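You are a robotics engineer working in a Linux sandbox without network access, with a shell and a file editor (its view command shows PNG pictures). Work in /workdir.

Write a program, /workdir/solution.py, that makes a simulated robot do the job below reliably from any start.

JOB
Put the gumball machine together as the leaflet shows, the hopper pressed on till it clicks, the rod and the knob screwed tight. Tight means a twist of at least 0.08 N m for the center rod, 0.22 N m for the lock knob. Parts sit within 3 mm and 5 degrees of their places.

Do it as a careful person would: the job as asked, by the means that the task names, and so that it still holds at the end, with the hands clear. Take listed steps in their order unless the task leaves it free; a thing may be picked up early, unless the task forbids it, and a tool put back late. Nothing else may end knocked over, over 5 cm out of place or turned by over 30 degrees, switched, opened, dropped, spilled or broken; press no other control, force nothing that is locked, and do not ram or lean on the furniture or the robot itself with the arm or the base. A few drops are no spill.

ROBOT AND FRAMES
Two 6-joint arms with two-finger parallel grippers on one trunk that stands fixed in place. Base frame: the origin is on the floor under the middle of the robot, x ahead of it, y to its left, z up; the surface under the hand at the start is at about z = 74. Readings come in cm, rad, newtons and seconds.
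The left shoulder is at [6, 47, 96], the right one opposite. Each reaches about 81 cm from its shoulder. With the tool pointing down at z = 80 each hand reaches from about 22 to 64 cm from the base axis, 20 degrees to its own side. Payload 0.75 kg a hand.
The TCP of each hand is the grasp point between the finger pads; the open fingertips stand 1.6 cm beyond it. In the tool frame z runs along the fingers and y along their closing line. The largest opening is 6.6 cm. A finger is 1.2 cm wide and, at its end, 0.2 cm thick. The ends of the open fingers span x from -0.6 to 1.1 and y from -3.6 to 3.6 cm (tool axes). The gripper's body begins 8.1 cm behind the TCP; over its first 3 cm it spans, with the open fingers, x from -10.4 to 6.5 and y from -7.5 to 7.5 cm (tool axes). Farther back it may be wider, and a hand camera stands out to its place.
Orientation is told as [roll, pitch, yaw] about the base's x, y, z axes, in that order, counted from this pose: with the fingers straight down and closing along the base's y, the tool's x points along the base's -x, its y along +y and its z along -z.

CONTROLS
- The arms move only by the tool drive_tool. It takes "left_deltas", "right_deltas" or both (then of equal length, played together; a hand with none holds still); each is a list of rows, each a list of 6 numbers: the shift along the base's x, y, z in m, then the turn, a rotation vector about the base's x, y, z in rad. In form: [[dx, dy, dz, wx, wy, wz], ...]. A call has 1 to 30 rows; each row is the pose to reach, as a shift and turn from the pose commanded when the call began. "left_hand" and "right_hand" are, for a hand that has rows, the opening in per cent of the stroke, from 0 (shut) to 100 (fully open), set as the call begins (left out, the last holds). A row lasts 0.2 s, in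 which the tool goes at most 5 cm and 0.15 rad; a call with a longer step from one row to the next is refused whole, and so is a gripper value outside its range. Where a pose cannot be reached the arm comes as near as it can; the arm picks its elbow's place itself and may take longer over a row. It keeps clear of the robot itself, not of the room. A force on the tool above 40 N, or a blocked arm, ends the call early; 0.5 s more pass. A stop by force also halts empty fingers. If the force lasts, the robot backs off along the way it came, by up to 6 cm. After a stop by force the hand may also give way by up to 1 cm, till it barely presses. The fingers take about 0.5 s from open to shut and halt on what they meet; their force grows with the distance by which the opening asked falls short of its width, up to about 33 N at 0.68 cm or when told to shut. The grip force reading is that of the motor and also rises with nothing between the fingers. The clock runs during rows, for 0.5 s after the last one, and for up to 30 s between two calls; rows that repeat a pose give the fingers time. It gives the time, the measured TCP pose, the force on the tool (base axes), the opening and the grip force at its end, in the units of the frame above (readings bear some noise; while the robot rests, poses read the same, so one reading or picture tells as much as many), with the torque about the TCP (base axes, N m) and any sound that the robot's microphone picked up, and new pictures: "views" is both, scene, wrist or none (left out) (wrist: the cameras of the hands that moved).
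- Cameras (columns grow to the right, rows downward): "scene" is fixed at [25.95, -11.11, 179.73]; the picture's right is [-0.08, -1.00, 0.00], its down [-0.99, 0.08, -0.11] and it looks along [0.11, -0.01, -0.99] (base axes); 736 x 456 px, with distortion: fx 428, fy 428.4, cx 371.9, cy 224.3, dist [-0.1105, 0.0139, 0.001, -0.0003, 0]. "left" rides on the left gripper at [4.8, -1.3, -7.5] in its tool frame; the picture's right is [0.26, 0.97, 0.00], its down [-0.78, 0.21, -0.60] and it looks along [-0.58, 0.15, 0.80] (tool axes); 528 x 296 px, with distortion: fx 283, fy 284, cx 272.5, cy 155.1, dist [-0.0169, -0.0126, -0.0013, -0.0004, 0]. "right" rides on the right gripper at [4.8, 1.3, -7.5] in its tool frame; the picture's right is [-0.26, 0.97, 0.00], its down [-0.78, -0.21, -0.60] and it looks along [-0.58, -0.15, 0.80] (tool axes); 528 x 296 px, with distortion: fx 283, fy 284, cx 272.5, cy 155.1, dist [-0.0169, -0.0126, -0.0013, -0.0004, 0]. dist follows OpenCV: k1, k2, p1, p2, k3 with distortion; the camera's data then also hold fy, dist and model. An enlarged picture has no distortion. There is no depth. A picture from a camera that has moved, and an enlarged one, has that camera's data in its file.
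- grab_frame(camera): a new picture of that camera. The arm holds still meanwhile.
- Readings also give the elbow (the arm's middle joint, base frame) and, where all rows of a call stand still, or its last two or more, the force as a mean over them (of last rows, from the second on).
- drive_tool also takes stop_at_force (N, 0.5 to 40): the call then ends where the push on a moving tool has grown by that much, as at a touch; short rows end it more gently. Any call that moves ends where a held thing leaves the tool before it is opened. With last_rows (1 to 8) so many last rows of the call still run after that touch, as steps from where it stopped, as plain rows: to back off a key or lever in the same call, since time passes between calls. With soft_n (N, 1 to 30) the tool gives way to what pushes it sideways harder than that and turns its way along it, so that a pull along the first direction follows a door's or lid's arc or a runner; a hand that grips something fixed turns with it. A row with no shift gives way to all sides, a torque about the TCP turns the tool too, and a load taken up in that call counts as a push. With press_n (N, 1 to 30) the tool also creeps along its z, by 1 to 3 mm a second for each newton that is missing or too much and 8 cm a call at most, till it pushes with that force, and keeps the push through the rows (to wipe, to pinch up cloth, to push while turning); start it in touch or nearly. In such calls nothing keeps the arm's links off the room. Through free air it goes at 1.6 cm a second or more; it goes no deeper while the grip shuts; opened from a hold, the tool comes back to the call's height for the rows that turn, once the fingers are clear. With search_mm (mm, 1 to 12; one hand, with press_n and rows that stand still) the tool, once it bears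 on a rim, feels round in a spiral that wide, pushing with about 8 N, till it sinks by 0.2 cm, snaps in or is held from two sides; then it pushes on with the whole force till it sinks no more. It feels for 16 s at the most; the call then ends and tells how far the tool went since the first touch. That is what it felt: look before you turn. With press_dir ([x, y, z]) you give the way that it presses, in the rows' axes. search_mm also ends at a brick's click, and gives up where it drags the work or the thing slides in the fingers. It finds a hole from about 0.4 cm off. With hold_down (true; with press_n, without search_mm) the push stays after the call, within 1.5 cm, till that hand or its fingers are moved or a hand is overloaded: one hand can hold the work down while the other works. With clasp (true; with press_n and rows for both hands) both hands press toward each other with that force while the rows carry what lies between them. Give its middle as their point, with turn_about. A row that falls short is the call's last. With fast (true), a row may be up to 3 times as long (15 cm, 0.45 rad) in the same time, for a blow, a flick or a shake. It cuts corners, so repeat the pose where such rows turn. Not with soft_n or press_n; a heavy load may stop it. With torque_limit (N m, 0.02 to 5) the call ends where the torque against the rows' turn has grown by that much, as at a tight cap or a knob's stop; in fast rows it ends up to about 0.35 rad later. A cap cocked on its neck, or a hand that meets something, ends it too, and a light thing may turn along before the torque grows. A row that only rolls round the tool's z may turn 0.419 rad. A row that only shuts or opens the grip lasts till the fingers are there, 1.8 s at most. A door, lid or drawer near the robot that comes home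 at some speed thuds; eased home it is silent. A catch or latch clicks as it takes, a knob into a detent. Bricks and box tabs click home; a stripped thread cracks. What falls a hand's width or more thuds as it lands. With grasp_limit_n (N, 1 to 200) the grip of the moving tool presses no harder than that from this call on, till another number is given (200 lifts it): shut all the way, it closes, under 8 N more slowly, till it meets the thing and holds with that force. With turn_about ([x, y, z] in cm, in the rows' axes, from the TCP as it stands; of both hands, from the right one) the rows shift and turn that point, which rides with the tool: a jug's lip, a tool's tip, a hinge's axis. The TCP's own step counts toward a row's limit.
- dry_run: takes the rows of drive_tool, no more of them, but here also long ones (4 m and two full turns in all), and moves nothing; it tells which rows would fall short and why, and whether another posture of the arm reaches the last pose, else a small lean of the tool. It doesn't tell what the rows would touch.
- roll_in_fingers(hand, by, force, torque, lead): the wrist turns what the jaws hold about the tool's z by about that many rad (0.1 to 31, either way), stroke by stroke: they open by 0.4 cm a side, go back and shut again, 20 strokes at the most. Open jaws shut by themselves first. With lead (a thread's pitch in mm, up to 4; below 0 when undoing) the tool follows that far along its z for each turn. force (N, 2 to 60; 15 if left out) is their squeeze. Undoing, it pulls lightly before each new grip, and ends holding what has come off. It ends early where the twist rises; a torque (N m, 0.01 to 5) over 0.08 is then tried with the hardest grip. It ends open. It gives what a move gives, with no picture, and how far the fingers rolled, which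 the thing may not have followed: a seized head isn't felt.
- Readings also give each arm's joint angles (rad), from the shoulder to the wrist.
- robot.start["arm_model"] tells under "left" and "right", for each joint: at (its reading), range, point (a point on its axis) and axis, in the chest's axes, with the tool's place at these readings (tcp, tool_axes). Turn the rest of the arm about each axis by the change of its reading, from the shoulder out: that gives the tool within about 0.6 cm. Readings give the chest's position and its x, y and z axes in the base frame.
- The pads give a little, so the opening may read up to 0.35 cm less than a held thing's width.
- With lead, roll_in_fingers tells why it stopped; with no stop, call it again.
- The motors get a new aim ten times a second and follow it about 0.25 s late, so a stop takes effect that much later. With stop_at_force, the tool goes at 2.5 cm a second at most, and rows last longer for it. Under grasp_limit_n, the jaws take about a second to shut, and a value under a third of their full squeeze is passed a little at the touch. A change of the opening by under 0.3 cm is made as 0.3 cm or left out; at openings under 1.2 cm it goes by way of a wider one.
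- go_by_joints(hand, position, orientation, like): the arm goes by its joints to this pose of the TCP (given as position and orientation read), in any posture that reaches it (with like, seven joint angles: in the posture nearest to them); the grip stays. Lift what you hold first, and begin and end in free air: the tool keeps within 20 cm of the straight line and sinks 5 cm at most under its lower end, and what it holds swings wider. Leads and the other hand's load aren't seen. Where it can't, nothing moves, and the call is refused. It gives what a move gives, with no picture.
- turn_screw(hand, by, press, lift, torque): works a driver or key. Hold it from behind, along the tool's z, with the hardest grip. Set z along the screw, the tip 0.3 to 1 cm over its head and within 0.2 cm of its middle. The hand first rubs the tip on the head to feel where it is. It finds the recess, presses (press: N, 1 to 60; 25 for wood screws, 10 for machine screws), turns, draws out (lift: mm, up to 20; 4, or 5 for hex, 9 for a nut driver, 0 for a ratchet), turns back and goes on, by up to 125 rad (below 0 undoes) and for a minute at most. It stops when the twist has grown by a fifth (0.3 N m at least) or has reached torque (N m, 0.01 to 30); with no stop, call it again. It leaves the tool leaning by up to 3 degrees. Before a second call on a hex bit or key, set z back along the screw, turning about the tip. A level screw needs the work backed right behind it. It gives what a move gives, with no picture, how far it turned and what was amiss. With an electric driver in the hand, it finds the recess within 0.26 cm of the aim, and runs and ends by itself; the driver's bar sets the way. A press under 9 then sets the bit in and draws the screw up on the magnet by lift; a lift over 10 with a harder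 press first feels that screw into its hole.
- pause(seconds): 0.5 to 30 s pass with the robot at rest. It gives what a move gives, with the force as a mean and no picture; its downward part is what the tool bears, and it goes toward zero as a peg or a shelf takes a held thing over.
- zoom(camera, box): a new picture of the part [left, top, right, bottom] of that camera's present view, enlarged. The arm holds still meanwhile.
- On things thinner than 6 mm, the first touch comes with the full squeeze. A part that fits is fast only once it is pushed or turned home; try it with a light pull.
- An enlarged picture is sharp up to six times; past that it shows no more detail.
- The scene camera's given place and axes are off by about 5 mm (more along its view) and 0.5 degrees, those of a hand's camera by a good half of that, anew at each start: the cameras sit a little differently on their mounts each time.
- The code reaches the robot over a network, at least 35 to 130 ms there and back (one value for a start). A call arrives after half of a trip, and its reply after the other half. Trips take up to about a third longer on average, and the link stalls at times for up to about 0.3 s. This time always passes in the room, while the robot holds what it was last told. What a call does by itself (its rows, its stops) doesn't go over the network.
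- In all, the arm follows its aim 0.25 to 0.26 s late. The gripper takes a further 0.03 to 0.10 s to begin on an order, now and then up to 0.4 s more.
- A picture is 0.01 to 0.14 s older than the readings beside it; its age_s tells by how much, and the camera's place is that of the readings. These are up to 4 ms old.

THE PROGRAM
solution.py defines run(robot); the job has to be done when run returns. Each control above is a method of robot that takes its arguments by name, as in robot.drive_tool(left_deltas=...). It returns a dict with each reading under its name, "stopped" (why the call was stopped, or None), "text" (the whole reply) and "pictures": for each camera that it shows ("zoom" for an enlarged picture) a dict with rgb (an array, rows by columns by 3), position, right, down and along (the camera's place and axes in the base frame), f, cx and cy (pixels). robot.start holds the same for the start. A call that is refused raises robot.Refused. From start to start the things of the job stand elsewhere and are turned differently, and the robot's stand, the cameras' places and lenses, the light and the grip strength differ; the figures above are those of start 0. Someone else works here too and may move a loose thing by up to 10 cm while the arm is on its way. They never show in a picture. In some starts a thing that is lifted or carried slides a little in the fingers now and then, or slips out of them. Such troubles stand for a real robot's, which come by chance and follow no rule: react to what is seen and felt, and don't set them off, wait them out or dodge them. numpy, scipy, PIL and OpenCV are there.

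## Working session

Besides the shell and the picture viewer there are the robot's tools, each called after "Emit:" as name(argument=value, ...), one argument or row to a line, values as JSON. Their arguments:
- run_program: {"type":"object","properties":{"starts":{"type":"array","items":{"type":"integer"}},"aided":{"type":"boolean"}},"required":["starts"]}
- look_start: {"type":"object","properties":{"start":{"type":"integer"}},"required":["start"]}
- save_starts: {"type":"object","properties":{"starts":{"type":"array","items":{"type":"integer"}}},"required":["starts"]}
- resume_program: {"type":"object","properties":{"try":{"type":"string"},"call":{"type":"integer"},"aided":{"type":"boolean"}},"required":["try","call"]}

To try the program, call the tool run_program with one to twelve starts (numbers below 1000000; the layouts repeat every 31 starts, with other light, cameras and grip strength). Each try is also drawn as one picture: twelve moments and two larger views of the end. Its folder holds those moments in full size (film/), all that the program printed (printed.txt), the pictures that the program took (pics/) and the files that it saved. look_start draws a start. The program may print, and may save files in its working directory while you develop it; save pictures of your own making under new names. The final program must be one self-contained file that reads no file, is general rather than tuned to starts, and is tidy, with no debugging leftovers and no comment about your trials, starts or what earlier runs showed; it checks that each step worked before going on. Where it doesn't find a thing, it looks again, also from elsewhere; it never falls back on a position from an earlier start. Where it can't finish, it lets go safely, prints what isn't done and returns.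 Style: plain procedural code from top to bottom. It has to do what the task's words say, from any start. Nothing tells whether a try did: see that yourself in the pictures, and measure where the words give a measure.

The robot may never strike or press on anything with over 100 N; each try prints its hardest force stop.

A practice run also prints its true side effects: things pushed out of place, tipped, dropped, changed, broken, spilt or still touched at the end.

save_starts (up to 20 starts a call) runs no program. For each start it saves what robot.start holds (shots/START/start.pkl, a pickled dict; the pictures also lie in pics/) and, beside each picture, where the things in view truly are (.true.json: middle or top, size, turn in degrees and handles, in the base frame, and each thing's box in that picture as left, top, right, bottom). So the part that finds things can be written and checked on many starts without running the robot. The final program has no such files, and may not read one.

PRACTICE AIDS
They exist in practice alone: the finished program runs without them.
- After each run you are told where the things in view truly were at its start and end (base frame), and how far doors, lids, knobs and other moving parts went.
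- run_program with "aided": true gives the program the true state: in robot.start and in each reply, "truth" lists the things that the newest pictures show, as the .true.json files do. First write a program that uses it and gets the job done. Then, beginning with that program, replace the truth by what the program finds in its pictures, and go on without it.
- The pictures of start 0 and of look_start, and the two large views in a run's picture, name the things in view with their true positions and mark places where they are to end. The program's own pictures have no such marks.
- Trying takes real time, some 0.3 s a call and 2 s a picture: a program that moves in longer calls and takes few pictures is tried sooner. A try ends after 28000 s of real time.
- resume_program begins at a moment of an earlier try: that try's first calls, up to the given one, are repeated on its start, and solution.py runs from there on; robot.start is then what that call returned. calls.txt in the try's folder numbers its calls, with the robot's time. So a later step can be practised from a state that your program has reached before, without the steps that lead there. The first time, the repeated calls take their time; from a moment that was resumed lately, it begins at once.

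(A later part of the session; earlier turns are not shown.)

Emit:
run_program(
  starts=[0,4,8,2,3,7,11,13,26,30,16,21],
  aided=true,
)

```text
start 0: the program ran to its end; ended at 1929 s after 1210 calls; force stops 0; side effects: none; picture: runs/048_start0/film.png
truly, at the start (base frame, cm): machine base middle [41.5, -11.5, 78.5], turned 14.0 degrees; coin cup middle [33.0, 3.4, 75.9], turned -93.0 degrees; coin mechanism middle [35.0, 12.0, 76.2], turned 121.0 degrees; candy wheel middle [63.9, 2.9, 75.2], turned 34.0 degrees; brush plate middle [46.6, 14.6, 74.8], turned 11.0 degrees; globe middle [55.3, -43.5, 78.8], turned -126.0 degrees; sealing ring middle [36.9, -27.3, 74.6], turned 117.0 degrees; machine lid middle [37.5, -41.4, 75.5], turned 103.0 degrees; hopper middle [46.8, 4.0, 76.5], turned -90.0 degrees; center rod middle [58.3, -27.5, 79.9], turned 90.0 degrees; lock knob middle [65.8, -11.8, 75.0], turned 93.0 degrees
truly, at the end (base frame, cm): machine base middle [40.7, -11.8, 78.5], turned 17.0 degrees; coin cup middle [40.4, -11.1, 80.1], turned 17.0 degrees; coin mechanism middle [42.3, -16.8, 80.6], turned 17.0 degrees; candy wheel middle [40.7, -11.8, 84.8], turned 10.0 degrees; brush plate middle [40.7, -12.1, 85.3], turned 17.0 degrees; globe middle [40.7, -11.8, 88.4], turned -110.0 degrees; machine lid middle [40.7, -11.7, 94.6], turned 121.0 degrees; hopper middle [40.7, -11.8, 85.0], turned -164.0 degrees; center rod middle [40.7, -11.8, 91.8], turned 46.0 degrees; green lead middle [36.0, -66.5, 74.3]; green plug middle [46.7, -61.3, 74.6], turned -90.0 degrees; green plug middle [46.7, -71.7, 74.6], turned -90.0 degrees; green tray middle [51.6, 44.5, 75.4], turned -90.0 degrees; blue plug middle [46.8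, -78.3, 74.6], turned -90.0 degrees

start 4: the program ran to its end; ended at 1803 s after 1067 calls; force stops 0; side effects: none; picture: runs/048_start4/film.png
truly, at the start (base frame, cm): machine base middle [40.1, -6.5, 78.5], turned -90.0 degrees; coin cup middle [43.9, 18.6, 75.9], turned -11.0 degrees; coin mechanism middle [35.8, 22.6, 76.2], turned 83.0 degrees; candy wheel middle [60.9, 24.3, 75.2], turned 15.0 degrees; brush plate middle [57.2, -2.0, 74.8], turned -161.0 degrees; globe middle [58.2, -36.3, 78.8], turned -154.0 degrees; sealing ring middle [27.2, -18.0, 74.6], turned -87.0 degrees; machine lid middle [34.6, -36.1, 75.5], turned -19.0 degrees; hopper middle [32.6, 10.6, 76.5], turned 112.0 degrees; center rod middle [53.3, -17.5, 79.9], turned 90.0 degrees; lock knob middle [44.2, 7.7, 75.0], turned -59.0 degrees; gumball machine leaflet middle [77.7, -6.7, 87.3], turned -90.0 degrees
truly, at the end (base frame, cm): machine base middle [39.0, -12.6, 78.5], turned -91.0 degrees; coin cup middle [39.9, -12.6, 80.1], turned -91.0 degrees; coin mechanism middle [33.9, -12.6, 80.6], turned -91.0 degrees; candy wheel middle [39.1, -12.7, 84.9], turned -32.0 degrees; globe middle [39.1, -12.7, 88.4], turned -66.0 degrees; sealing ring middle [39.1, -12.7, 93.1], turned -60.0 degrees; machine lid middle [39.0, -12.7, 94.6], turned -17.0 degrees; hopper middle [39.0, -12.6, 85.0], turned 88.0 degrees; center rod middle [39.0, -12.6, 91.8], turned 117.0 degrees; lock knob middle [39.0, -12.7, 97.2], turned -162.0 degrees; green lead middle [31.1, -56.5, 74.3]; green plug middle [41.8, -61.7, 74.6], turned -90.0 degrees; green plug middle [41.8, -51.3, 74.6], turned -90.0 degrees; blue plug middle [41.8, -68.3, 74.6], turned -90.0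 degrees; green tray middle [46.6, 54.5, 75.4], turned -90.0 degrees; price flag middle [63.8, 60.0, 78.8], turned -90.0 degrees

start 8: the program ran to its end; ended at 1937 s after 1168 calls; force stops 0; side effects: none; picture: runs/048_start8/film.png
truly, at the start (base frame, cm): machine base middle [46.7, -16.3, 78.5], turned -91.0 degrees; coin cup middle [35.6, -6.9, 75.9], turned -178.0 degrees; coin mechanism middle [29.0, 11.3, 76.2], turned -101.0 degrees; candy wheel middle [63.8, -5.4, 75.2], turned -75.0 degrees; brush plate middle [53.9, 8.7, 74.8], turned 17.0 degrees; globe middle [56.4, -44.5, 78.8], turned 139.0 degrees; sealing ring middle [32.3, -23.5, 74.6], turned -44.0 degrees; machine lid middle [39.2, -41.7, 75.5], turned 56.0 degrees; hopper middle [41.8, 9.2, 76.5], turned 164.0 degrees; center rod middle [58.3, -27.5, 79.9], turned 90.0 degrees; lock knob middle [60.7, -13.8, 75.0], turned -14.0 degrees
truly, at the end (base frame, cm): machine base middle [44.1, -25.2, 78.5], turned -91.0 degrees; coin cup middle [45.0, -25.2, 80.1], turned 89.0 degrees; coin mechanism middle [39.0, -25.2, 80.6], turned -91.0 degrees; candy wheel middle [44.2, -25.2, 84.9], turned -96.0 degrees; brush plate middle [44.4, -25.5, 85.3], turned 25.0 degrees; globe middle [44.1, -25.2, 88.4], turned 169.0 degrees; sealing ring middle [44.1, -25.2, 93.1], turned -106.0 degrees; machine lid middle [44.0, -25.2, 94.6], turned 82.0 degrees; hopper middle [44.1, -25.2, 85.0], turned 89.0 degrees; center rod middle [44.1, -25.2, 91.8], turned 118.0 degrees; lock knob middle [44.1, -25.2, 97.2], turned -100.0 degrees; green lead middle [36.0, -66.5, 74.3]; green plug middle [46.7, -61.3, 74.6], turned -90.0 degrees; green plug middle [46.7, -71.7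, 74.6], turned -90.0 degrees; green tray middle [51.6, 44.5, 75.4], turned -90.0 degrees; blue plug middle [46.8, -78.3, 74.6], turned -90.0 degrees

start 2: the program ran to its end; ended at 1806 s after 1032 calls; force stops 0; side effects: none; picture: runs/048_start2/film.png
truly, at the start (base frame, cm): machine base middle [54.3, -14.5, 78.5], turned -90.0 degrees; coin cup middle [44.9, -1.1, 75.9], turned 34.0 degrees; coin mechanism middle [31.5, 14.3, 76.2], turned 171.0 degrees; candy wheel middle [33.2, -12.0, 75.2], turned 154.0 degrees; brush plate middle [60.6, 4.9, 74.8], turned -38.0 degrees; globe middle [52.4, -46.1, 78.8], turned -19.0 degrees; sealing ring middle [40.2, -28.4, 74.6], turned 140.0 degrees; machine lid middle [37.9, -42.8, 75.5], turned 179.0 degrees; hopper middle [42.9, 12.7, 76.5], turned -172.0 degrees; center rod middle [58.3, -27.5, 79.9], turned 90.0 degrees; lock knob middle [67.0, -19.0, 75.0], turned 130.0 degrees
truly, at the end (base frame, cm): machine base middle [46.5, -17.0, 78.5], turned -93.0 degrees; coin cup middle [47.4, -17.0, 80.1], turned 87.0 degrees; coin mechanism middle [41.4, -16.8, 80.7], turned -93.0 degrees; brush plate middle [46.8, -16.9, 85.3], turned 145.0 degrees; globe middle [46.6, -17.1, 88.4], turned 7.0 degrees; sealing ring middle [46.7, -17.1, 93.1], turned 169.0 degrees; machine lid middle [46.6, -17.1, 94.6], turned -153.0 degrees; hopper middle [46.5, -17.0, 85.0], turned 87.0 degrees; center rod middle [46.5, -17.0, 91.8], turned 96.0 degrees; lock knob middle [46.5, -17.0, 97.2], turned 87.0 degrees; green lead middle [36.1, -66.5, 74.3]; green plug middle [46.8, -61.3, 74.6], turned -90.0 degrees; green plug middle [46.8, -71.7, 74.6], turned -90.0 degrees; green tray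 middle [51.6, 44.5, 75.4], turned -90.0 degrees; blue plug middle [46.8, -78.3, 74.6], turned -90.0 degrees

start 3: the program ran to its end; ended at 1694 s after 1026 calls; force stops 0; side effects: none; picture: runs/048_start3/film.png
truly, at the start (base frame, cm): machine base middle [48.0, -11.3, 78.5], turned 25.0 degrees; coin cup middle [32.9, -10.2, 75.9], turned 50.0 degrees; coin mechanism middle [31.7, 3.6, 76.2], turned -15.0 degrees; candy wheel middle [63.4, -1.6, 75.2], turned 83.0 degrees; brush plate middle [60.6, 12.7, 74.8], turned 21.0 degrees; globe middle [57.6, -39.5, 78.8], turned 2.0 degrees; sealing ring middle [35.2, -28.7, 74.6], turned 126.0 degrees; machine lid middle [42.7, -45.9, 75.5], turned -1.0 degrees; hopper middle [46.8, 5.9, 76.5], turned 70.0 degrees; center rod middle [58.3, -27.5, 79.9], turned 90.0 degrees; lock knob middle [63.6, -17.0, 75.0], turned -56.0 degrees
truly, at the end (base frame, cm): machine base middle [43.9, -20.0, 78.5], turned 29.0 degrees; coin mechanism middle [46.4, -24.6, 80.6], turned 29.0 degrees; candy wheel middle [43.9, -20.1, 84.9], turned 89.0 degrees; brush plate middle [44.0, -20.4, 85.3], turned 27.0 degrees; globe middle [43.9, -20.1, 88.4], turned 34.0 degrees; sealing ring middle [43.9, -20.0, 93.1], turned -174.0 degrees; machine lid middle [43.8, -20.1, 94.6], turned 29.0 degrees; hopper middle [43.9, -20.0, 85.0], turned 29.0 degrees; center rod middle [43.9, -20.0, 91.8], turned 58.0 degrees; lock knob middle [43.9, -20.0, 97.2], turned -137.0 degrees; green lead middle [36.1, -66.5, 74.3]; green plug middle [46.8, -61.3, 74.6], turned -90.0 degrees; green plug middle [46.8, -71.7, 74.6], turned -90.0 degrees; green tray middle [51.6, 44.5, 75.4], turned -90.0 degrees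; blue plug middle [46.8, -78.3, 74.6], turned -90.0 degrees

start 7: the program ran to its end; ended at 368 s after 241 calls; force stops 9, the hardest at 54 N; side effects: none; picture: runs/048_start7/film.png
truly, at the start (base frame, cm): machine base middle [45.3, -9.2, 78.5], turned -180.0 degrees; coin cup middle [32.0, -19.3, 75.9], turned 37.0 degrees; coin mechanism middle [44.9, 8.3, 76.2], turned 177.0 degrees; candy wheel middle [65.5, 4.1, 75.2], turned 86.0 degrees; brush plate middle [52.7, 11.9, 74.8], turned 90.0 degrees; globe middle [47.0, -44.4, 78.8], turned -177.0 degrees; sealing ring middle [30.6, 8.0, 74.6], turned 131.0 degrees; machine lid middle [31.2, -42.0, 75.5], turned -152.0 degrees; hopper middle [63.5, -17.2, 76.5], turned 167.0 degrees; center rod middle [58.3, -27.5, 79.9], turned 90.0 degrees; lock knob middle [42.5, -21.2, 75.0], turned 57.0 degrees
truly, at the end (base frame, cm): machine base middle [33.1, -6.9, 78.5], turned 179.0 degrees; coin cup middle [33.1, -7.6, 80.1], turned -1.0 degrees; coin mechanism middle [52.2, -17.4, 75.9], turned 161.0 degrees; candy wheel middle [61.1, -2.2, 75.2], turned 85.0 degrees; brush plate middle [52.7, 11.9, 74.8], turned 90.0 degrees; globe middle [47.0, -44.4, 78.8], turned -177.0 degrees; sealing ring middle [30.6, 8.0, 74.6], turned 131.0 degrees; machine lid middle [31.2, -42.0, 75.5], turned -152.0 degrees; hopper middle [63.5, -17.2, 76.5], turned 167.0 degrees; center rod middle [58.3, -27.5, 79.9], turned 90.0 degrees; lock knob middle [42.5, -21.2, 75.0], turned 57.0 degrees; green lead middle [36.0, -66.5, 74.3]; green plug middle [46.7, -61.3, 74.6], turned -90.0 degrees; green plug middle [46.7, -71.7, 74.6], turned -90.0 degrees; blue plug middle [46.8, -78.3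, 74.6], turned -90.0 degrees; green tray middle [51.6, 44.5, 75.4], turned -90.0 degrees

start 11: the program ran to its end; ended at 1819 s after 1102 calls; force stops 0; side effects: none; picture: runs/048_start11/film.png
truly, at the start (base frame, cm): machine base middle [50.5, 14.8, 78.5], turned -102.0 degrees; coin cup middle [51.2, -2.6, 75.9], turned 115.0 degrees; coin mechanism middle [42.3, 0.6, 76.2], turned -80.0 degrees; candy wheel middle [27.7, 7.1, 75.2], turned 23.0 degrees; brush plate middle [51.1, 30.0, 74.8], turned -34.0 degrees; globe middle [58.4, -27.7, 78.8], turned -49.0 degrees; sealing ring middle [30.1, -14.4, 74.6], turned 129.0 degrees; machine lid middle [35.6, -33.4, 75.5], turned 22.0 degrees; hopper middle [34.7, 22.9, 76.5], turned 6.0 degrees; center rod middle [58.3, -7.5, 79.9], turned 90.0 degrees; lock knob middle [39.0, 9.1, 75.0], turned -87.0 degrees; blue plug middle [46.8, -58.3, 74.6], turned -90.0 degrees; green plug middle [46.7, -51.7, 74.6], turned -90.0 degrees; green lead middle [36.0, -46.5, 74.3]; green plug middle [46.7, -41.3, 74.6], turned -90.0 degrees
truly, at the end (base frame, cm): machine base middle [43.2, -18.7, 78.5], turned -99.0 degrees; coin cup middle [44.1, -18.8, 80.1], turned 80.0 degrees; coin mechanism middle [38.1, -18.0, 80.6], turned -99.0 degrees; candy wheel middle [43.2, -18.7, 84.9], turned -41.0 degrees; brush plate middle [43.1, -18.8, 85.3], turned -104.0 degrees; globe middle [43.2, -18.8, 88.4], turned -60.0 degrees; sealing ring middle [43.2, -18.8, 93.1], turned 87.0 degrees; machine lid middle [43.1, -18.8, 94.6], turned 100.0 degrees; hopper middle [43.2, -18.7, 85.0], turned 79.0 degrees; center rod middle [43.2, -18.7, 91.8], turned 109.0 degrees; lock knob middle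 [43.2, -18.7, 97.2], turned 134.0 degrees; green lead middle [36.0, -46.5, 74.3]; blue plug middle [46.8, -58.3, 74.6], turned -90.0 degrees; green plug middle [46.7, -51.7, 74.6], turned -90.0 degrees; green plug middle [46.7, -41.3, 74.6], turned -90.0 degrees; green tray middle [51.6, 64.5, 75.4], turned -90.0 degrees

start 13: the program ran to its end; ended at 838 s after 536 calls; force stops 0; side effects: none; picture: runs/048_start13/film.png
truly, at the start (base frame, cm): machine base middle [53.2, -13.6, 78.5], turned -86.0 degrees; coin cup middle [50.1, 13.5, 75.9], turned 56.0 degrees; coin mechanism middle [30.6, 13.9, 76.2], turned 9.0 degrees; candy wheel middle [35.8, -10.1, 75.2], turned 79.0 degrees; brush plate middle [52.5, 3.9, 74.8], turned -111.0 degrees; globe middle [51.2, -46.5, 78.8], turned -148.0 degrees; sealing ring middle [26.2, -22.9, 74.6], turned -44.0 degrees; machine lid middle [33.8, -38.0, 75.5], turned 124.0 degrees; hopper middle [36.2, 2.9, 76.5], turned 163.0 degrees; center rod middle [53.3, -27.5, 79.9], turned 90.0 degrees; lock knob middle [36.6, -22.9, 75.0], turned 148.0 degrees; green plug middle [41.7, -61.3, 74.6], turned -90.0 degrees
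truly, at the end (base frame, cm): machine base middle [46.1, -16.5, 78.5], turned -88.0 degrees; coin cup middle [47.0, -16.4, 80.1], turned -88.0 degrees; coin mechanism middle [40.9, -16.7, 80.6], turned -88.0 degrees; candy wheel middle [46.1, -16.5, 84.9], turned 39.0 degrees; brush plate middle [45.9, -16.5, 85.3], turned -91.0 degrees; globe middle [51.2, -46.5, 78.8], turned -148.0 degrees; sealing ring middle [26.2, -22.9, 74.6], turned -44.0 degrees; machine lid middle [33.8, -38.0, 75.5], turned 124.0 degrees; hopper middle [46.1, -16.5, 85.0], turned 91.0 degrees; center rod middle [53.2, -27.6, 79.9], turned 93.0 degrees; lock knob middle [36.6, -22.9, 75.0], turned 148.0 degrees; green lead middle [31.0, -66.5, 74.3]; green plug middle [41.7, -61.3, 74.6], turned -90.0 degrees; green plug middle [41.7, -71.7, 74.6], turned -90.0 degrees; green tray middle [46.6, 44.5, 75.4], turned -90.0 degrees; blue plug middle [41.8, -78.3, 74.6], turned -90.0 degrees

start 26: the program ran to its end; ended at 1671 s after 1009 calls; force stops 0; side effects: none; picture: runs/048_start26/film.png
truly, at the start (base frame, cm): machine base middle [34.0, -11.7, 78.5], turned 173.0 degrees; coin cup middle [53.4, -10.6, 75.9], turned -97.0 degrees; coin mechanism middle [33.6, 13.6, 76.2], turned 169.0 degrees; candy wheel middle [57.5, -19.3, 75.2], turned -176.0 degrees; brush plate middle [56.7, 10.6, 74.8], turned 133.0 degrees; globe middle [44.5, -42.7, 78.8], turned -62.0 degrees; sealing ring middle [41.9, -26.2, 74.6], turned 16.0 degrees; machine lid middle [27.6, -33.6, 75.5], turned 176.0 degrees; hopper middle [37.8, 3.5, 76.5], turned -83.0 degrees; center rod middle [53.3, -27.5, 79.9], turned 90.0 degrees; lock knob middle [46.6, -13.5,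 75.0], turned -178.0 degrees
truly, at the end (base frame, cm): machine base middle [28.5, -14.0, 78.5], turned 170.0 degrees; coin mechanism middle [29.5, -8.9, 80.7], turned 170.0 degrees; candy wheel middle [28.6, -14.0, 84.9], turned 111.0 degrees; brush plate middle [28.9, -14.1, 85.3], turned 49.0 degrees; globe middle [28.6, -13.9, 88.4], turned -41.0 degrees; sealing ring middle [28.6, -14.0, 93.1], turned 7.0 degrees; machine lid middle [28.5, -14.0, 94.6], turned 165.0 degrees; hopper middle [28.5, -14.0, 85.0], turned 171.0 degrees; center rod middle [28.5, -14.0, 91.8], turned 50.0 degrees; lock knob middle [28.5, -14.0, 97.2], turned 114.0 degrees; green lead middle [31.1, -66.5, 74.3]; green plug middle [41.8, -61.3, 74.6], turned -90.0 degrees; green plug middle [41.8, -71.7, 74.6], turned -90.0 degrees; green tray middle [46.6, 44.5, 75.4], turned -90.0 degrees; blue plug middle [41.8, -78.3, 74.6], turned -90.0 degrees; price flag middle [63.8, 50.0, 78.8], turned -90.0 degrees

start 30: the program ran to its end; ended at 1845 s after 1138 calls; force stops 3, the hardest at 42 N; side effects: none; picture: runs/048_start30/film.png
truly, at the start (base frame, cm): machine base middle [46.7, 2.0, 78.5], turned -6.0 degrees; coin cup middle [36.6, 24.1, 75.9], turned 77.0 degrees; coin mechanism middle [32.1, 5.6, 76.2], turned -60.0 degrees; candy wheel middle [44.1, 15.5, 75.2], turned 95.0 degrees; brush plate middle [63.0, -9.7, 74.8], turned 79.0 degrees; globe middle [61.5, -28.4, 78.8], turned 180.0 degrees; sealing ring middle [33.1, -9.8, 74.6], turned 89.0 degrees; machine lid middle [38.4, -23.2, 75.5], turned 70.0 degrees; hopper middle [57.2, 18.0, 76.5], turned 29.0 degrees; center rod middle [58.3, -17.5, 79.9], turned 90.0 degrees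; lock knob middle [43.1, -13.4, 75.0], turned 35.0 degrees; green plug middle [46.8, -51.3, 74.6], turned -90.0 degrees
truly, at the end (base frame, cm): machine base middle [44.1, -27.7, 78.5], turned -2.0 degrees; coin cup middle [44.3, -27.0, 80.1], turned 178.0 degrees; coin mechanism middle [44.0, -32.8, 80.7], turned -2.0 degrees; candy wheel middle [44.1, -27.7, 84.8], turned 56.0 degrees; brush plate middle [44.2, -28.0, 85.3], turned -3.0 degrees; globe middle [44.1, -27.7, 88.4], turned 119.0 degrees; sealing ring middle [44.1, -27.7, 93.1], turned 60.0 degrees; machine lid middle [44.1, -27.7, 94.6], turned 66.0 degrees; hopper middle [44.1, -27.7, 85.0], turned -1.0 degrees; center rod middle [44.1, -27.7, 91.8], turned 120.0 degrees; lock knob middle [33.5, -60.7, 75.0], turned 19.0 degrees; green lead middle [36.0, -57.0, 74.3]; green plug middle [46.7, -61.7, 74.6], turned -87.0 degrees; green plug middle [46.8, -51.3, 74.6], turned -90.0 degrees; blue plug middle [46.8, -68.3, 74.6], turned -90.0 degrees; green tray middle [51.6, 54.5, 75.4], turned -90.0 degrees

start 16: the program ran to its end; ended at 1759 s after 1044 calls; force stops 0; side effects: none; picture: runs/048_start16/film.png
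truly, at the start (base frame, cm): machine base middle [45.1, 5.5, 78.5], turned 111.0 degrees; coin cup middle [63.1, 10.4, 75.9], turned -146.0 degrees; coin mechanism middle [31.7, 25.8, 76.2], turned 110.0 degrees; candy wheel middle [61.4, -0.7, 75.2], turned -82.0 degrees; brush plate middle [64.8, 25.1, 74.8], turned 65.0 degrees; globe middle [63.8, -23.8, 78.8], turned -61.0 degrees; sealing ring middle [37.3, -16.0, 74.6], turned 21.0 degrees; machine lid middle [38.4, -33.8, 75.5], turned 19.0 degrees; hopper middle [46.0, 23.3, 76.5], turned 63.0 degrees; center rod middle [58.3, -12.5, 79.9], turned 90.0 degrees; lock knob middle [28.4, 4.6, 75.0], turned -46.0 degrees; blue plug middle [46.8, -63.3, 74.6], turned -90.0 degrees; green plug middle [46.8, -56.7, 74.6], turned -90.0 degrees; green lead middle [36.1, -51.5, 74.3]; green plug middle [46.8, -46.3, 74.6], turned -90.0 degrees
truly, at the end (base frame, cm): machine base middle [33.7, -18.4, 78.5], turned 111.0 degrees; coin cup middle [33.1, -18.6, 80.1], turned 111.0 degrees; coin mechanism middle [38.6, -16.6, 80.6], turned 111.0 degrees; brush plate middle [33.8, -18.7, 85.3], turned -12.0 degrees; globe middle [33.7, -18.5, 88.4], turned 18.0 degrees; sealing ring middle [33.7, -18.5, 93.1], turned -14.0 degrees; machine lid middle [33.7, -18.5, 94.6], turned 73.0 degrees; hopper middle [33.7, -18.4, 85.0], turned 111.0 degrees; center rod middle [33.7, -18.4, 91.8], turned 97.0 degrees; lock knob middle [33.7, -18.4, 97.2], turned 160.0 degrees; green lead middle [36.1, -51.5, 74.3]; green plug middle [46.8, -56.7, 74.6], turned -90.0 degrees; blue plug middle [46.8, -63.3, 74.6], turned -90.0 degrees; green plug middle [46.8, -46.3, 74.6], turned -90.0 degrees; green tray middle [51.6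, 59.5, 75.4], turned -90.0 degrees

start 21: the program ran to its end; ended at 1873 s after 1174 calls; force stops 5, the hardest at 42 N; side effects: none; picture: runs/048_start21/film.png
truly, at the start (base frame, cm): machine base middle [41.5, -2.3, 78.5], turned 109.0 degrees; coin cup middle [45.5, 25.2, 75.9], turned -16.0 degrees; coin mechanism middle [31.0, 18.2, 76.2], turned -1.0 degrees; candy wheel middle [59.5, -6.3, 75.2], turned -123.0 degrees; brush plate middle [62.6, 21.5, 74.8], turned 74.0 degrees; globe middle [60.9, -30.8, 78.8], turned 169.0 degrees; sealing ring middle [33.3, -17.2, 74.6], turned 89.0 degrees; machine lid middle [42.5, -32.0, 75.5], turned -143.0 degrees; hopper middle [43.5, 13.8, 76.5], turned -79.0 degrees; center rod middle [58.3, -17.5, 79.9], turned 90.0 degrees; lock knob middle [63.7, 10.1, 75.0], turned -34.0 degrees; green plug middle [46.8, -51.3, 74.6], turned -90.0 degrees; gumball machine leaflet middle [80.7, -8.3, 87.3], turned -91.0 degrees
truly, at the end (base frame, cm): machine base middle [41.8, -15.9, 78.5], turned 110.0 degrees; coin cup middle [41.1, -16.1, 80.1], turned -70.0 degrees; coin mechanism middle [46.6, -14.2, 80.7], turned 110.0 degrees; candy wheel middle [41.5, -15.5, 85.1], turned -137.0 degrees; brush plate middle [41.5, -15.8, 85.6], turned -16.0 degrees; globe middle [41.6, -15.8, 88.7], turned -111.0 degrees; sealing ring middle [41.7, -16.1, 93.4], turned -17.0 degrees; machine lid middle [41.7, -16.1, 94.9], turned -63.0 degrees; hopper middle [41.5, -15.5, 85.3], turned -74.0 degrees; center rod middle [41.6, -15.9, 92.1], turned 106.0 degrees; lock knob middle [41.7, -16.2, 98.0], turned -175.0 degrees; green lead middle [36.1, -56.5, 74.3]; green plug middle [46.8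, -61.7, 74.6], turned -90.0 degrees; green plug middle [46.8, -51.3, 74.6], turned -90.0 degrees; blue plug middle [46.8, -68.3, 74.6], turned -90.0 degrees; green tray middle [51.6, 54.5, 75.4], turned -90.0 degrees
```

```bash
cd /workdir; for s in 0 4 8 2 3 7 11 13 26 30 16 21; do echo "== $s: $(grep -c SLID runs/048_start$s/dbg.txt) slid, $(grep -c lowered runs/048_start$s/dbg.txt) lowered"; grep "trying again\|Stopped\|put together\|Error\|out of reach\|pop\|thud\|lost\|stuck" runs/048_start$s/dbg.txt | cut -c1-170 | head -14; done
```

```text
== 0: 4 slid, 12 lowered
rod: the knob isn't where it was; trying again
rod: the knob isn't where it was; trying again
rod: the knob isn't where it was; trying again
rod: the knob isn't where it was; trying again
   #1047 drive_tool: heard: pop
knob: the hopper doesn't click; trying again
   #1163 drive_tool: heard: thud, thud, thud
knob: the hopper doesn't click; trying again
knob: the knob isn't where it was; trying again
knob: the knob isn't where it was; trying again
Stopped: the knob isn't where it was. Not done: knob.
== 4: 1 slid, 10 lowered
globe: the globe isn't where it was; trying again
   lost ['globe']
   #1020 drive_tool: heard: pop
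The gumball machine is put together.
== 8: 0 slid, 10 lowered
The gumball machine is put together.
== 2: 2 slid, 10 lowered
hopper: the right hand was stopped on its way; trying again
The gumball machine is put together.
== 3: 1 slid, 10 lowered
The gumball machine is put together.
== 7: 0 slid, 1 lowered
mechanism: the mechanism slipped out of the fingers; trying again
   lost ['mechanism']
mechanism: the right hand was stopped on its way; trying again
mechanism: the right hand was stopped on its way; trying again
mechanism: the right hand was stopped on its way; trying again
Stopped: the right hand was stopped on its way. Not done: mechanism, hopper, wheel, plate, rod, globe, ring, lid, knob.
== 11: 1 slid, 11 lowered
hopper: the hopper isn't where it was; trying again
   lost ['hopper']
The gumball machine is put together.
== 13: 1 slid, 5 lowered
rod: the rod slipped out of the fingers; trying again
rod: the fingers didn't get the rod; trying again
rod: the fingers didn't get the rod; trying again
rod: the fingers didn't get the rod; trying again
Stopped: the fingers didn't get the rod. Not done: rod, globe, ring, lid, knob.
== 26: 0 slid, 10 lowered
The gumball machine is put together.
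== 30: 1 slid, 11 lowered
cup: the mechanism isn't where it was; trying again
   lost ['mechanism']
   #928 drive_tool: heard: pop
knob: the hopper doesn't click; trying again
knob: the hopper doesn't click; trying again
   #1100 drive_tool: heard: thud
knob: the hopper doesn't click; trying again
knob: the knob isn't where it was; trying again
Stopped: the knob isn't where it was. Not done: knob.
== 16: 1 slid, 10 lowered
The gumball machine is put together.
== 21: 2 slid, 10 lowered
mechanism: the mechanism slipped out of the fingers; trying again
   lost ['mechanism']
   #995 drive_tool: heard: pop
knob: the hopper doesn't click; trying again
knob: the hopper doesn't click; trying again
knob: the hopper doesn't click; trying again
knob: the hopper doesn't click; trying again
Stopped: the hopper doesn't click. Not done: knob.
```

```bash
cd /workdir; for s in 0 4 30 21; do echo == $s; n=$(grep -n "heard: pop" runs/048_start$s/dbg.txt | head -1 | cut -d: -f1); sed -n "1,$((n+6))p" runs/048_start$s/dbg.txt | grep -v "^   obs" | tail -22 | cut -c1-150; done
```

```text
== 0
T 1589.3
CHECKPOINT knob 987
   fetch knob 0.8 10
   pick miss [-0.1 -0.4  0.5  0.   0.1 -0.1]
   width knob 2.66
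T 1631.6
CHECKPOINT knob_held 1011
   over knob [-3.3 -2.8 25.  -0.1 -0.2 -0.5] TRUE [-0.4 -0.3] foot 25.2 yaw 58 tilt 0 w 2.66
   lined knob [ 0.1  0.1  7.6 -0.   0.4  0.1] TRUE [0. 0.] foot 23.5 yaw 59 tilt 0 w 2.71
   other side knob [ 0.2 -0.6  6.5 -0.3  0.4  0.1] TRUE [ 0.  -0.1] foot 23.4 yaw 59 tilt 0 w 2.71
   SLID knob right 0.25 0.4 [ 0.5  0.  -3.2 -0.6  0.1 -0. ]
   lined knob [-0.4  0.1  6.6 -0.6 -0.8 -0.1] TRUE [-0.1  0. ] foot 23.3 yaw 60 tilt 1 w 2.72
    low 0.2 -0.06 [-0.3 -1.1  4. ] [0.37, 0.61, 0.72]
    low 0.4 -0.08 [-0.  -0.7  1.8] [0.35, 1.43, 0.88]
    low 0.6 -0.01 [ 0.4 -0.3  0.5] [0.13, 0.45, 2.96]
    low 0.8 0.07 [ 0.7  0.1 -0.7] [0.3, 0.64, 6.52]
    low 1.0 0.24 [ 0.9 -0.1 -1. ] [0.17, 0.3, 6.57]
    low 1.2 0.13 [ 1.  -0.3 -4.1] [0.93, 1.51, 5.54]
    low 1.4 0.31 [ 1.  -0.3 -4.3] [0.34, 1.52, 5.18]
    low 1.6 0.33 [ 0.8 -0.5 -6.1] [0.95, 1.43, 6.18]
   lowered knob [ 2.9  0.9 -3.8 -0.7 -1.2  0. ] TRUE [0. 0.] foot 22.7 yaw 60 tilt 0 w 2.7
   #1047 drive_tool: heard: pop
== 4
    20 -0.04 [-0.83, -0.62, -0.17] 2.69 ([39.0, -12.7, 97.2], 59.0) ([39.0, -12.7, 78.5], -91.0)
    40 -0.02 [2.17, 0.47, 2.59] 2.69 ([39.0, -12.6, 97.2], 39.0) ([39.0, -12.7, 78.5], -91.0)
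    60 -0.03 [0.51, -1.05, 0.12] 2.69 ([39.0, -12.6, 97.2], 19.0) ([39.0, -12.7, 78.5], -91.0)
    20 -0.02 [-0.09, -1.17, 0.26] 2.69 ([39.0, -12.6, 97.2], -1.0) ([39.0, -12.7, 78.5], -91.0)
    40 0.035 [1.15, -0.42, 0.03] 2.69 ([39.0, -12.7, 97.2], -22.0) ([39.0, -12.7, 78.5], -91.0)
    60 0.015 [1.47, -0.57, 0.0] 2.69 ([39.0, -12.7, 97.2], -42.0) ([39.0, -12.7, 78.5], -91.0)
    20 0.065 [0.75, 0.38, 0.02] 2.69 ([39.0, -12.7, 97.2], -61.0) ([39.0, -12.7, 78.5], -91.0)
    25 0.105 [-0.04, -1.24, -0.02] 2.66 ([39.0, -12.7, 97.2], -66.0) ([39.0, -12.7, 78.5], -91.0)
    30 0.13 [2.6, 0.83, 5.56] 2.66 ([39.0, -12.7, 97.2], -71.0) ([39.0, -12.7, 78.5], -91.0)
    35 0.14 [1.6, 0.0, 3.83] 2.66 ([39.0, -12.7, 97.2], -76.0) ([39.0, -12.7, 78.5], -91.0)
    40 0.145 [1.56, 0.28, 3.54] 2.66 ([39.0, -12.7, 97.2], -81.0) ([39.0, -12.7, 78.5], -91.0)
    45 0.145 [2.04, 0.66, 6.91] 2.66 ([39.0, -12.7, 97.2], -86.0) ([39.0, -12.7, 78.5], -91.0)
    50 0.175 [-0.81, -2.14, 2.41] 2.66 ([39.0, -12.6, 97.2], -91.0) ([39.0, -12.7, 78.5], -91.0)
    55 0.165 [2.79, 0.17, 9.59] 2.66 ([39.0, -12.6, 97.2], -96.0) ([39.0, -12.7, 78.5], -91.0)
    60 0.19 [-0.42, -2.17, 0.22] 2.66 ([39.0, -12.6, 97.2], -100.0) ([39.0, -12.7, 78.5], -91.0)
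   #1020 drive_tool: heard: pop
   #1021 drive_tool: heard: snap
    5 0.23 [0.98, 0.2, 8.88] 2.66 ([39.0, -12.6, 97.2], -104.0) ([39.0, -12.6, 78.5], -91.0)
    10 0.215 [-1.06, -1.55, 0.19] 2.66 ([39.0, -12.6, 97.2], -109.0) ([39.0, -12.6, 78.5], -91.0)
    15 0.215 [1.22, 0.51, 8.97] 2.66 ([39.0, -12.6, 97.2], -114.0) ([39.0, -12.6, 78.5], -91.0)
    20 0.245 [1.11, 0.51, 5.73] 2.66 ([39.0, -12.6, 97.2], -119.0) ([39.0, -12.6, 78.5], -91.0)
    25 0.275 [-0.07, -0.3, 3.43] 2.66 ([39.0, -12.6, 97.2], -124.0) ([39.0, -12.6, 78.5], -91.0)
== 30
CHECKPOINT lid_held 889
   over lid [-0.4 -1.7 68.8  0.8 -0.9 -0.5] TRUE [-0.1  0. ] foot 25.8 yaw 67 tilt 1 w 3.06
   lined lid [-0.9  0.7 45.9  0.1 -0.1 -0.1] TRUE [-0.1  0.2] foot 23.7 yaw 67 tilt 0 w 3.13
   other side lid [-1.2  0.7 44.1  0.   0.1 -0.2] TRUE [-0.1  0.2] foot 23.5 yaw 67 tilt 0 w 3.13
   lined lid [-0.4  0.  46.2  0.1 -0.3 -0.1] TRUE [-0.1  0.1] foot 23.7 yaw 67 tilt 0 w 3.13
    low 0.35 -0.05 [ 0.3  0.  42.2] [-0.07, 0.41, 0.67]
    low 0.7 -0.02 [ 0.4 -0.6 39. ] [-0.06, 0.27, 0.7]
    low 1.05 -0.0 [-0.3 -0.9 35.7] [0.03, 0.05, 0.54]
    low 1.4 0.04 [-0.  -1.1 32.6] [0.03, 0.05, 0.64]
    low 1.75 -0.07 [-0.6 -1.4 28. ] [-0.14, 0.03, 0.11]
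    low 2.1 -0.06 [-0.2 -1.6 24.6] [-0.14, 0.06, 0.3]
    low 2.45 -0.0 [ 0.1 -1.3 21.7] [-0.02, -0.04, 0.91]
    low 2.8 -0.04 [-0.3 -1.6 17.8] [0.0, 0.07, 0.65]
    low 3.15 -0.01 [ 0.3 -1.5 14.6] [-0.12, 0.07, 0.92]
    low 3.5 0.02 [ 0.3 -1.5 11.4] [0.24, 0.43, 0.46]
    low 3.85 0.04 [ 0.5 -1.5  8.1] [0.16, -0.11, 0.73]
    low 4.2 -0.04 [ 0.7 -1.7  3.8] [0.11, 0.36, 0.91]
    low 4.55 0.06 [ 0.1 -2.1  1.3] [0.69, 0.95, 1.06]
    low 4.9 0.23 [ 1.3 -1.4 -0.6] [-0.82, -0.3, 5.48]
    low 5.25 0.45 [ 1.8 -1.3 -1.9] [-1.55, -0.1, 7.92]
   #928 drive_tool: heard: pop
    low 5.6 0.76 [ 2.7 -0.9 -2.4] [-5.25, -1.79, 16.51]
== 21
   lined knob [-1.   0.1 10.9  0.1 -0.4 -0.3] TRUE [-0.2  0. ] foot 23.8 yaw -272 tilt 1 w 2.7
   other side knob [-0.  -1.2  8.4 -0.2 -0.7  0. ] TRUE [-0.1 -0.2] foot 23.6 yaw -272 tilt 1 w 2.7
   lined knob [ 0.6  1.4 10.6  0.2 -0.2 -0. ] TRUE [0.  0.1] foot 23.8 yaw -272 tilt 0 w 2.7
   lined knob [ 0.2  0.8  9.3  0.1  0.  -0.1] TRUE [0. 0.] foot 23.7 yaw -272 tilt 0 w 2.7
   lined knob [ 0.5  0.4  9.9  0.1 -0.6 -0.1] TRUE [0. 0.] foot 23.7 yaw -271 tilt 0 w 2.7
   other side knob [ 1.3 -0.8  7.5 -0.1 -0.3  0.2] TRUE [ 0.1 -0.1] foot 23.5 yaw -271 tilt 0 w 2.7
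   lined knob [-0.   0.   9.7 -0.1 -0.  -0.3] TRUE [ 0.  -0.1] foot 23.7 yaw -272 tilt 0 w 2.7
    low 0.2 0.09 [ 0.2 -0.9  8.6] [0.43, 0.39, 0.94]
    low 0.4 0.02 [ 0.5 -0.8  5.9] [0.41, 0.44, 0.53]
    low 0.6 -0.04 [ 0.6 -0.7  3.3] [0.09, 0.37, 0.93]
    low 0.8 -0.12 [ 0.3 -0.2  0.5] [-0.67, 0.3, 2.54]
    low 1.0 0.05 [ 0.4 -0.1  0.2] [-0.22, 0.79, 5.78]
    low 1.2 0.08 [ 0.4 -0.1 -1.5] [-0.46, 0.94, 6.24]
    low 1.4 0.26 [ 0.8 -0.  -1.7] [-1.07, -0.29, 14.01]
    low 1.6 0.09 [ 1.1  0.1 -5.4] [0.26, 0.92, 5.39]
    low 1.8 0.26 [ 1.2  0.2 -5.7] [-0.58, 0.57, 5.93]
    low 2.0 0.23 [ 1.2  0.3 -8. ] [0.32, 1.22, 5.87]
   SLID knob right 0.05 0.18 [ 0.1 -0.5  5.7  0.2 -0.2  0.1]
   lowered knob [-0.  -1.2 -0.2 -0.1  0.4 -0.2] TRUE [0. 0.] foot 22.7 yaw -270 tilt 0 w 2.7
   #995 drive_tool: heard: pop
T 1601.0
CHECKPOINT knob_in 995
```

```bash
cd /workdir; for s in 0 30 21; do echo == $s; n=$(grep -n "heard: pop" runs/048_start$s/dbg.txt | head -1 | cut -d: -f1); sed -n "$n,\$p" runs/048_start$s/dbg.txt | grep -v "^   obs\|CHECK\|^T " | head -48 | cut -c1-150; done
```

```text
== 0
   #1047 drive_tool: heard: pop
   lined knob [ 0.9  1.6 12.5  1.1 -1.6  0.3] TRUE [0.2 0.1] foot 23.7 yaw 59 tilt 6 w 2.69
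   other side knob [ 1.5  0.9 10.7  1.4 -2.3  0.1] TRUE [0.2 0.1] foot 23.6 yaw 59 tilt 6 w 2.69
   lined knob [ 0.1 -1.2  8.5  0.2 -0.3 -0.1] TRUE [0.1 0.1] foot 23.4 yaw 59 tilt 4 w 2.69
   lined knob [ 0.3  0.3  9.6  0.  -0.3 -0.2] TRUE [0.1 0.2] foot 23.6 yaw 59 tilt 3 w 2.69
    low 0.2 -0.01 [ 0.6 -0.7  7.5] [0.52, 0.69, 1.15]
    low 0.4 0.01 [1.2 0.2 5.7] [0.71, 0.75, 3.21]
    low 0.6 0.17 [1.6 0.2 5.4] [-0.49, 0.04, 4.06]
    low 0.8 0.35 [1.6 0.1 5.1] [0.26, 0.78, 5.14]
   lowered knob [ 1.6  0.7  4.9  0.2 -0.3  0.2] TRUE [0.2 0.2] foot 23.2 yaw 59 tilt 2 w 2.69
   lined knob [ 1.2  1.4  9.1  0.1  0.  -0. ] TRUE [0.2 0.3] foot 23.6 yaw 59 tilt 2 w 2.69
   other side knob [ 0.8  0.9  6.9 -0.3  0.8 -0.1] TRUE [0.2 0.3] foot 23.4 yaw 59 tilt 2 w 2.69
   lined knob [ 1.   0.6  9.6 -0.4  0.6  0.1] TRUE [0.2 0.2] foot 23.6 yaw 59 tilt 2 w 2.69
   lined knob [ 1.1  0.5  9.1 -0.2  0.1  0.1] TRUE [0.2 0.1] foot 23.6 yaw 59 tilt 1 w 2.69
    low 0.2 0.08 [ 1.5 -0.3  7.8] [0.78, 0.66, 0.85]
    low 0.4 0.04 [ 1.5 -0.3  5.4] [0.62, 0.96, 0.67]
    low 0.6 0.09 [ 1.5 -0.1  3.9] [0.12, 0.3, 3.66]
    low 0.8 0.08 [ 1.5 -0.7  1.8] [0.48, 0.56, 3.16]
    low 1.0 0.06 [ 1.1 -0.5 -0.4] [-0.46, 0.51, 3.84]
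    low 1.2 0.16 [ 1.2 -0.4 -1.4] [-0.09, 0.53, 6.16]
    low 1.4 0.25 [ 1.5 -0.4 -2.5] [-0.26, 0.4, 5.9]
    low 1.6 0.41 [ 1.7 -0.3 -2.9] [-0.24, 0.21, 6.02]
   lowered knob [ 1.5 -0.1 -2.7 -0.2 -0.2  0.1] TRUE [0.1 0.1] foot 22.7 yaw 58 tilt 0 w 2.7
   inspected knob [-0.4 -0.7 -0.1  0.2 -0.1  0. ] TRUE [0.1 0.1] foot 22.7 yaw 58 tilt 0 w 3.8
    press [2.9, 0.9, 9.2] ([40.7, -11.7, 85.0], -164.0)
    press [1.7, 0.6, 10.8] ([40.7, -11.7, 85.0], -164.0)
    press [2.0, 1.8, 13.3] ([40.7, -11.7, 85.0], -164.0)
    press [3.0, 3.4, 15.4] ([40.7, -11.7, 85.0], -164.0)
    press [3.5, 3.8, 17.9] ([40.7, -11.7, 85.0], -164.0)
    press [4.0, 2.4, 21.3] ([40.7, -11.7, 85.0], -164.0)
    press [3.3, 2.4, 24.1] ([40.7, -11.7, 85.0], -164.0)
    press [3.6, 2.7, 28.7] ([40.7, -11.7, 85.0], -164.0)
    press [3.8, 3.4, 33.2] ([40.7, -11.7, 85.0], -164.0)
    press [2.0, 1.6, 38.1] ([40.7, -11.7, 85.0], -164.0)
knob: the hopper doesn't click; trying again
   inspected knob [-0.2 -0.9 -0.1  0.6 -0.3  0.3] TRUE [0. 0.] foot 22.7 yaw 60 tilt 0 w 6.6
    press [4.1, 3.4, 7.5] ([40.7, -11.8, 85.0], -164.0)
    press [2.2, 2.9, 10.3] ([40.7, -11.8, 85.0], -164.0)
    press [4.9, 2.7, 12.1] ([40.7, -11.8, 85.0], -164.0)
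    press [6.8, 5.3, 14.2] ([40.7, -11.8, 85.0], -164.0)
    press [4.4, 4.3, 18.4] ([40.7, -11.8, 85.0], -164.0)
    press [3.8, 2.8, 20.3] ([40.7, -11.8, 85.0], -164.0)
    press [5.5, 2.6, 24.9] ([40.7, -11.8, 85.0], -164.0)
    press [3.6, 1.3, 29.8] ([40.7, -11.8, 85.0], -164.0)
    press [3.5, 2.2, 33.4] ([40.7, -11.8, 85.0], -164.0)
    press [3.0, 0.4, 38.9] ([40.7, -11.8, 85.0], -164.0)
   #1163 drive_tool: heard: thud, thud, thud
knob: the hopper doesn't click; trying again
== 30
   #928 drive_tool: heard: pop
    low 5.6 0.76 [ 2.7 -0.9 -2.4] [-5.25, -1.79, 16.51]
   lowered lid [ 1.1 -0.7 -0.4  0.2 -0.4 -0.6] TRUE [ 0.1 -0.1] foot 19.0 yaw 67 tilt 0 w 3.13
   inspected lid [ 0.4 -1.2 -0.1  0.1 -0.4 -0.1] TRUE [ 0.  -0.1] foot 19.0 yaw 67 tilt 0 w 4.22
   fetch knob 0.8 0
   pick miss [-0.3  0.2  0.2 -0.2  0.2 -0. ]
   width knob 2.69
   over knob [-1.  -1.5 23.7 -0.2  0.4 -0.6] TRUE [ 0.  -0.1] foot 25.0 yaw 7 tilt 1 w 2.69
   lined knob [-0.3  1.   9.7  0.4 -0.3  0.2] TRUE [0.  0.1] foot 23.6 yaw 8 tilt 0 w 2.75
   other side knob [-0.6  0.4  8.1  0.4 -0.2  0.2] TRUE [0. 0.] foot 23.5 yaw 8 tilt 0 w 2.75
   lined knob [-0.3 -0.2 10.   0.1 -0.2  0.1] TRUE [0. 0.] foot 23.7 yaw 8 tilt 0 w 2.75
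    low 0.2 -0.04 [ 0.2 -0.5  7.5] [0.14, 0.1, 0.79]
    low 0.4 -0.08 [-0.2 -0.7  5.1] [0.17, 0.35, 0.86]
    low 0.6 -0.08 [ 0.4 -0.6  3.1] [0.29, -0.02, 0.53]
    low 0.8 -0.07 [ 0.5 -0.5  1.2] [-0.01, 0.81, 1.07]
    low 1.0 0.04 [ 0.3 -0.2  0.3] [-0.92, 0.73, 5.11]
    low 1.2 0.16 [ 0.7 -0.3 -0.5] [-1.24, 0.32, 6.49]
    low 1.4 0.17 [ 0.9 -0.2 -2.4] [0.49, 1.36, 11.53]
    low 1.6 0.19 [ 0.6 -0.1 -4.2] [0.19, 1.1, 6.68]
    low 1.8 0.25 [ 0.9 -0.  -5.6] [-0.23, 1.03, 5.79]
    low 2.0 0.42 [ 1.1  0.1 -5.9] [-1.91, 0.46, 5.79]
   SLID knob right 0.22 0.38 [-0.2 -0.3  5.6  0.  -0.2  0.3]
   lowered knob [-0.1 -0.1  0.6  0.5 -0.7  0.4] TRUE [0. 0.] foot 22.7 yaw 8 tilt 0 w 2.75
   inspected knob [-0.1 -0.   0.3  0.4 -0.6  0.5] TRUE [0. 0.] foot 22.7 yaw 8 tilt 0 w 3.88
    press [1.9, 1.0, 8.4] ([44.1, -27.7, 85.0], -2.0)
    press [0.9, 1.1, 13.0] ([44.1, -27.7, 85.0], -2.0)
    press [1.2, 1.2, 16.5] ([44.1, -27.7, 85.0], -2.0)
    press [-0.4, -0.5, 19.1] ([44.1, -27.7, 85.0], -2.0)
    press [0.2, 0.4, 22.6] ([44.1, -27.7, 85.0], -2.0)
    press [1.9, -0.3, 28.3] ([44.1, -27.7, 85.0], -2.0)
    press [0.0, -0.5, 34.3] ([44.1, -27.7, 85.0], -2.0)
    press [0.1, -1.8, 39.6] ([44.1, -27.7, 85.0], -2.0)
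   #1016 drive_tool: stopped in row 1 (right hand): the force on the tool passed its limit at 40 N (the readings are from after the stop); the command
knob: the hopper doesn't click; trying again
   inspected knob [ 0.  -0.2  0.8 -0.3 -0.  -0.6] TRUE [0. 0.] foot 22.9 yaw 13 tilt 0 w 6.6
    press [1.0, 0.1, 7.3] ([44.1, -27.7, 85.1], -1.0)
    press [1.4, 0.6, 11.7] ([44.1, -27.7, 85.1], -1.0)
    press [0.2, -0.3, 15.4] ([44.1, -27.6, 85.1], -1.0)
    press [1.9, 1.8, 18.4] ([44.1, -27.6, 85.1], -1.0)
    press [-0.5, 0.2, 20.7] ([44.1, -27.6, 85.0], 0.0)
    press [0.8, 0.1, 26.1] ([44.1, -27.6, 85.0], 0.0)
    press [1.2, 0.8, 32.7] ([44.1, -27.6, 85.0], 0.0)
    press [0.1, -0.9, 37.3] ([44.1, -27.6, 85.0], 0.0)
   #1055 drive_tool: stopped in row 2 (right hand): the force on the tool passed its limit at 41 N (the readings are from after the stop); the command
knob: the hopper doesn't click; trying again
   inspected knob [ 0.  -0.1  0.5 -0.2 -0.2 -0.9] TRUE [0. 0.] foot 22.7 yaw 14 tilt 0 w 6.56
    press [1.0, 1.8, 7.6] ([44.1, -27.7, 85.0], -1.0)
    press [2.8, 1.6, 12.2] ([44.1, -27.7, 85.0], -1.0)
== 21
   #995 drive_tool: heard: pop
   inspected knob [ 0.  -0.   0.7  1.3 -0.6 -0. ] TRUE [0. 0.] foot 22.7 yaw -270 tilt 0 w 3.79
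    press [1.1, 1.2, 9.5] ([41.7, -16.0, 85.0], -71.0)
    press [0.6, 0.8, 11.6] ([41.7, -16.0, 85.0], -71.0)
    press [2.1, 1.1, 15.5] ([41.7, -16.0, 85.0], -71.0)
    press [1.4, 1.0, 18.5] ([41.7, -16.0, 85.0], -71.0)
    press [0.8, 0.6, 20.4] ([41.7, -16.0, 85.0], -71.0)
    press [3.2, 3.1, 21.8] ([41.7, -16.0, 85.0], -71.0)
    press [1.9, 1.1, 26.5] ([41.7, -16.0, 85.0], -71.0)
    press [2.6, 0.1, 31.6] ([41.7, -16.0, 85.0], -71.0)
    press [1.4, -0.5, 36.0] ([41.7, -16.0, 85.0], -71.0)
   #1019 drive_tool: stopped in row 3 (right hand): the force on the tool passed its limit at 41 N (the readings are from after the stop); the command
knob: the hopper doesn't click; trying again
   inspected knob [ 0.4 -1.7  0.1  0.2 -0.2  0.7] TRUE [-0.1 -0.1] foot 22.7 yaw -271 tilt 0 w 6.59
    press [2.7, 0.7, 8.7] ([41.7, -15.9, 85.0], -71.0)
    press [2.1, 1.3, 10.9] ([41.7, -15.9, 85.0], -71.0)
    press [1.5, 0.4, 14.0] ([41.7, -15.9, 85.0], -71.0)
    press [2.4, 2.1, 16.5] ([41.7, -15.9, 85.0], -71.0)
    press [2.7, 2.9, 19.7] ([41.7, -15.9, 85.0], -71.0)
    press [3.7, 1.4, 21.8] ([41.7, -15.9, 85.0], -71.0)
    press [2.1, 0.7, 26.1] ([41.7, -15.9, 85.0], -71.0)
    press [2.0, -0.3, 31.7] ([41.7, -15.9, 85.0], -71.0)
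    press [1.1, -0.7, 35.8] ([41.7, -15.9, 85.0], -71.0)
   #1054 drive_tool: stopped in row 3 (right hand): the force on the tool passed its limit at 41 N (the readings are from after the stop); the command
knob: the hopper doesn't click; trying again
   inspected knob [ 0.4 -1.6  0.   0.5 -0.1  1.3] TRUE [-0.1  0. ] foot 22.7 yaw -273 tilt 0 w 6.59
    press [2.9, 1.3, 9.9] ([41.7, -15.9, 85.0], -71.0)
    press [5.6, 2.9, 12.2] ([41.7, -15.9, 85.0], -71.0)
    press [4.9, 2.5, 15.0] ([41.7, -15.9, 85.0], -71.0)
    press [5.1, 2.1, 16.5] ([41.7, -15.9, 85.0], -71.0)
    press [5.1, 2.5, 18.7] ([41.7, -15.9, 85.0], -71.0)
    press [5.6, 3.2, 21.6] ([41.7, -15.9, 85.0], -71.0)
    press [3.3, 1.6, 27.6] ([41.7, -15.9, 85.0], -71.0)
    press [4.2, 1.7, 33.0] ([41.7, -15.9, 85.0], -71.0)
    press [3.5, 0.0, 36.7] ([41.7, -15.9, 85.0], -71.0)
   #1093 drive_tool: stopped in row 3 (right hand): the force on the tool passed its limit at 41 N (the readings are from after the stop); the command
knob: the hopper doesn't click; trying again
   inspected knob [ 0.7 -1.4  1.5 -2.  -1.5  0.6] TRUE [-1.3  0.1] foot 22.9 yaw -284 tilt 3 w 6.58
    press [0.3, -1.6, -0.8] ([41.5, -15.6, 85.7], -71.0)
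    press [2.4, -1.4, 11.9] ([41.5, -15.6, 85.6], -71.0)
    press [0.2, -3.1, 15.0] ([41.6, -15.6, 85.6], -71.0)
    press [0.8, -3.2, 17.8] ([41.6, -15.6, 85.5], -71.0)
    press [1.1, -5.3, 20.2] ([41.6, -15.6, 85.5], -71.0)
    press [1.2, -6.6, 22.7] ([41.6, -15.6, 85.4], -71.0)
    press [1.3, -7.1, 29.0] ([41.7, -15.6, 85.4], -70.0)
    press [3.5, -5.5, 29.2] ([41.8, -15.4, 85.3], -68.0)
    press [4.8, -4.1, 37.8] ([41.9, -15.3, 85.3], -66.0)
   #1127 drive_tool: stopped in row 2 (right hand): the force on the tool passed its limit at 41 N (the readings are from after the stop); the command
```

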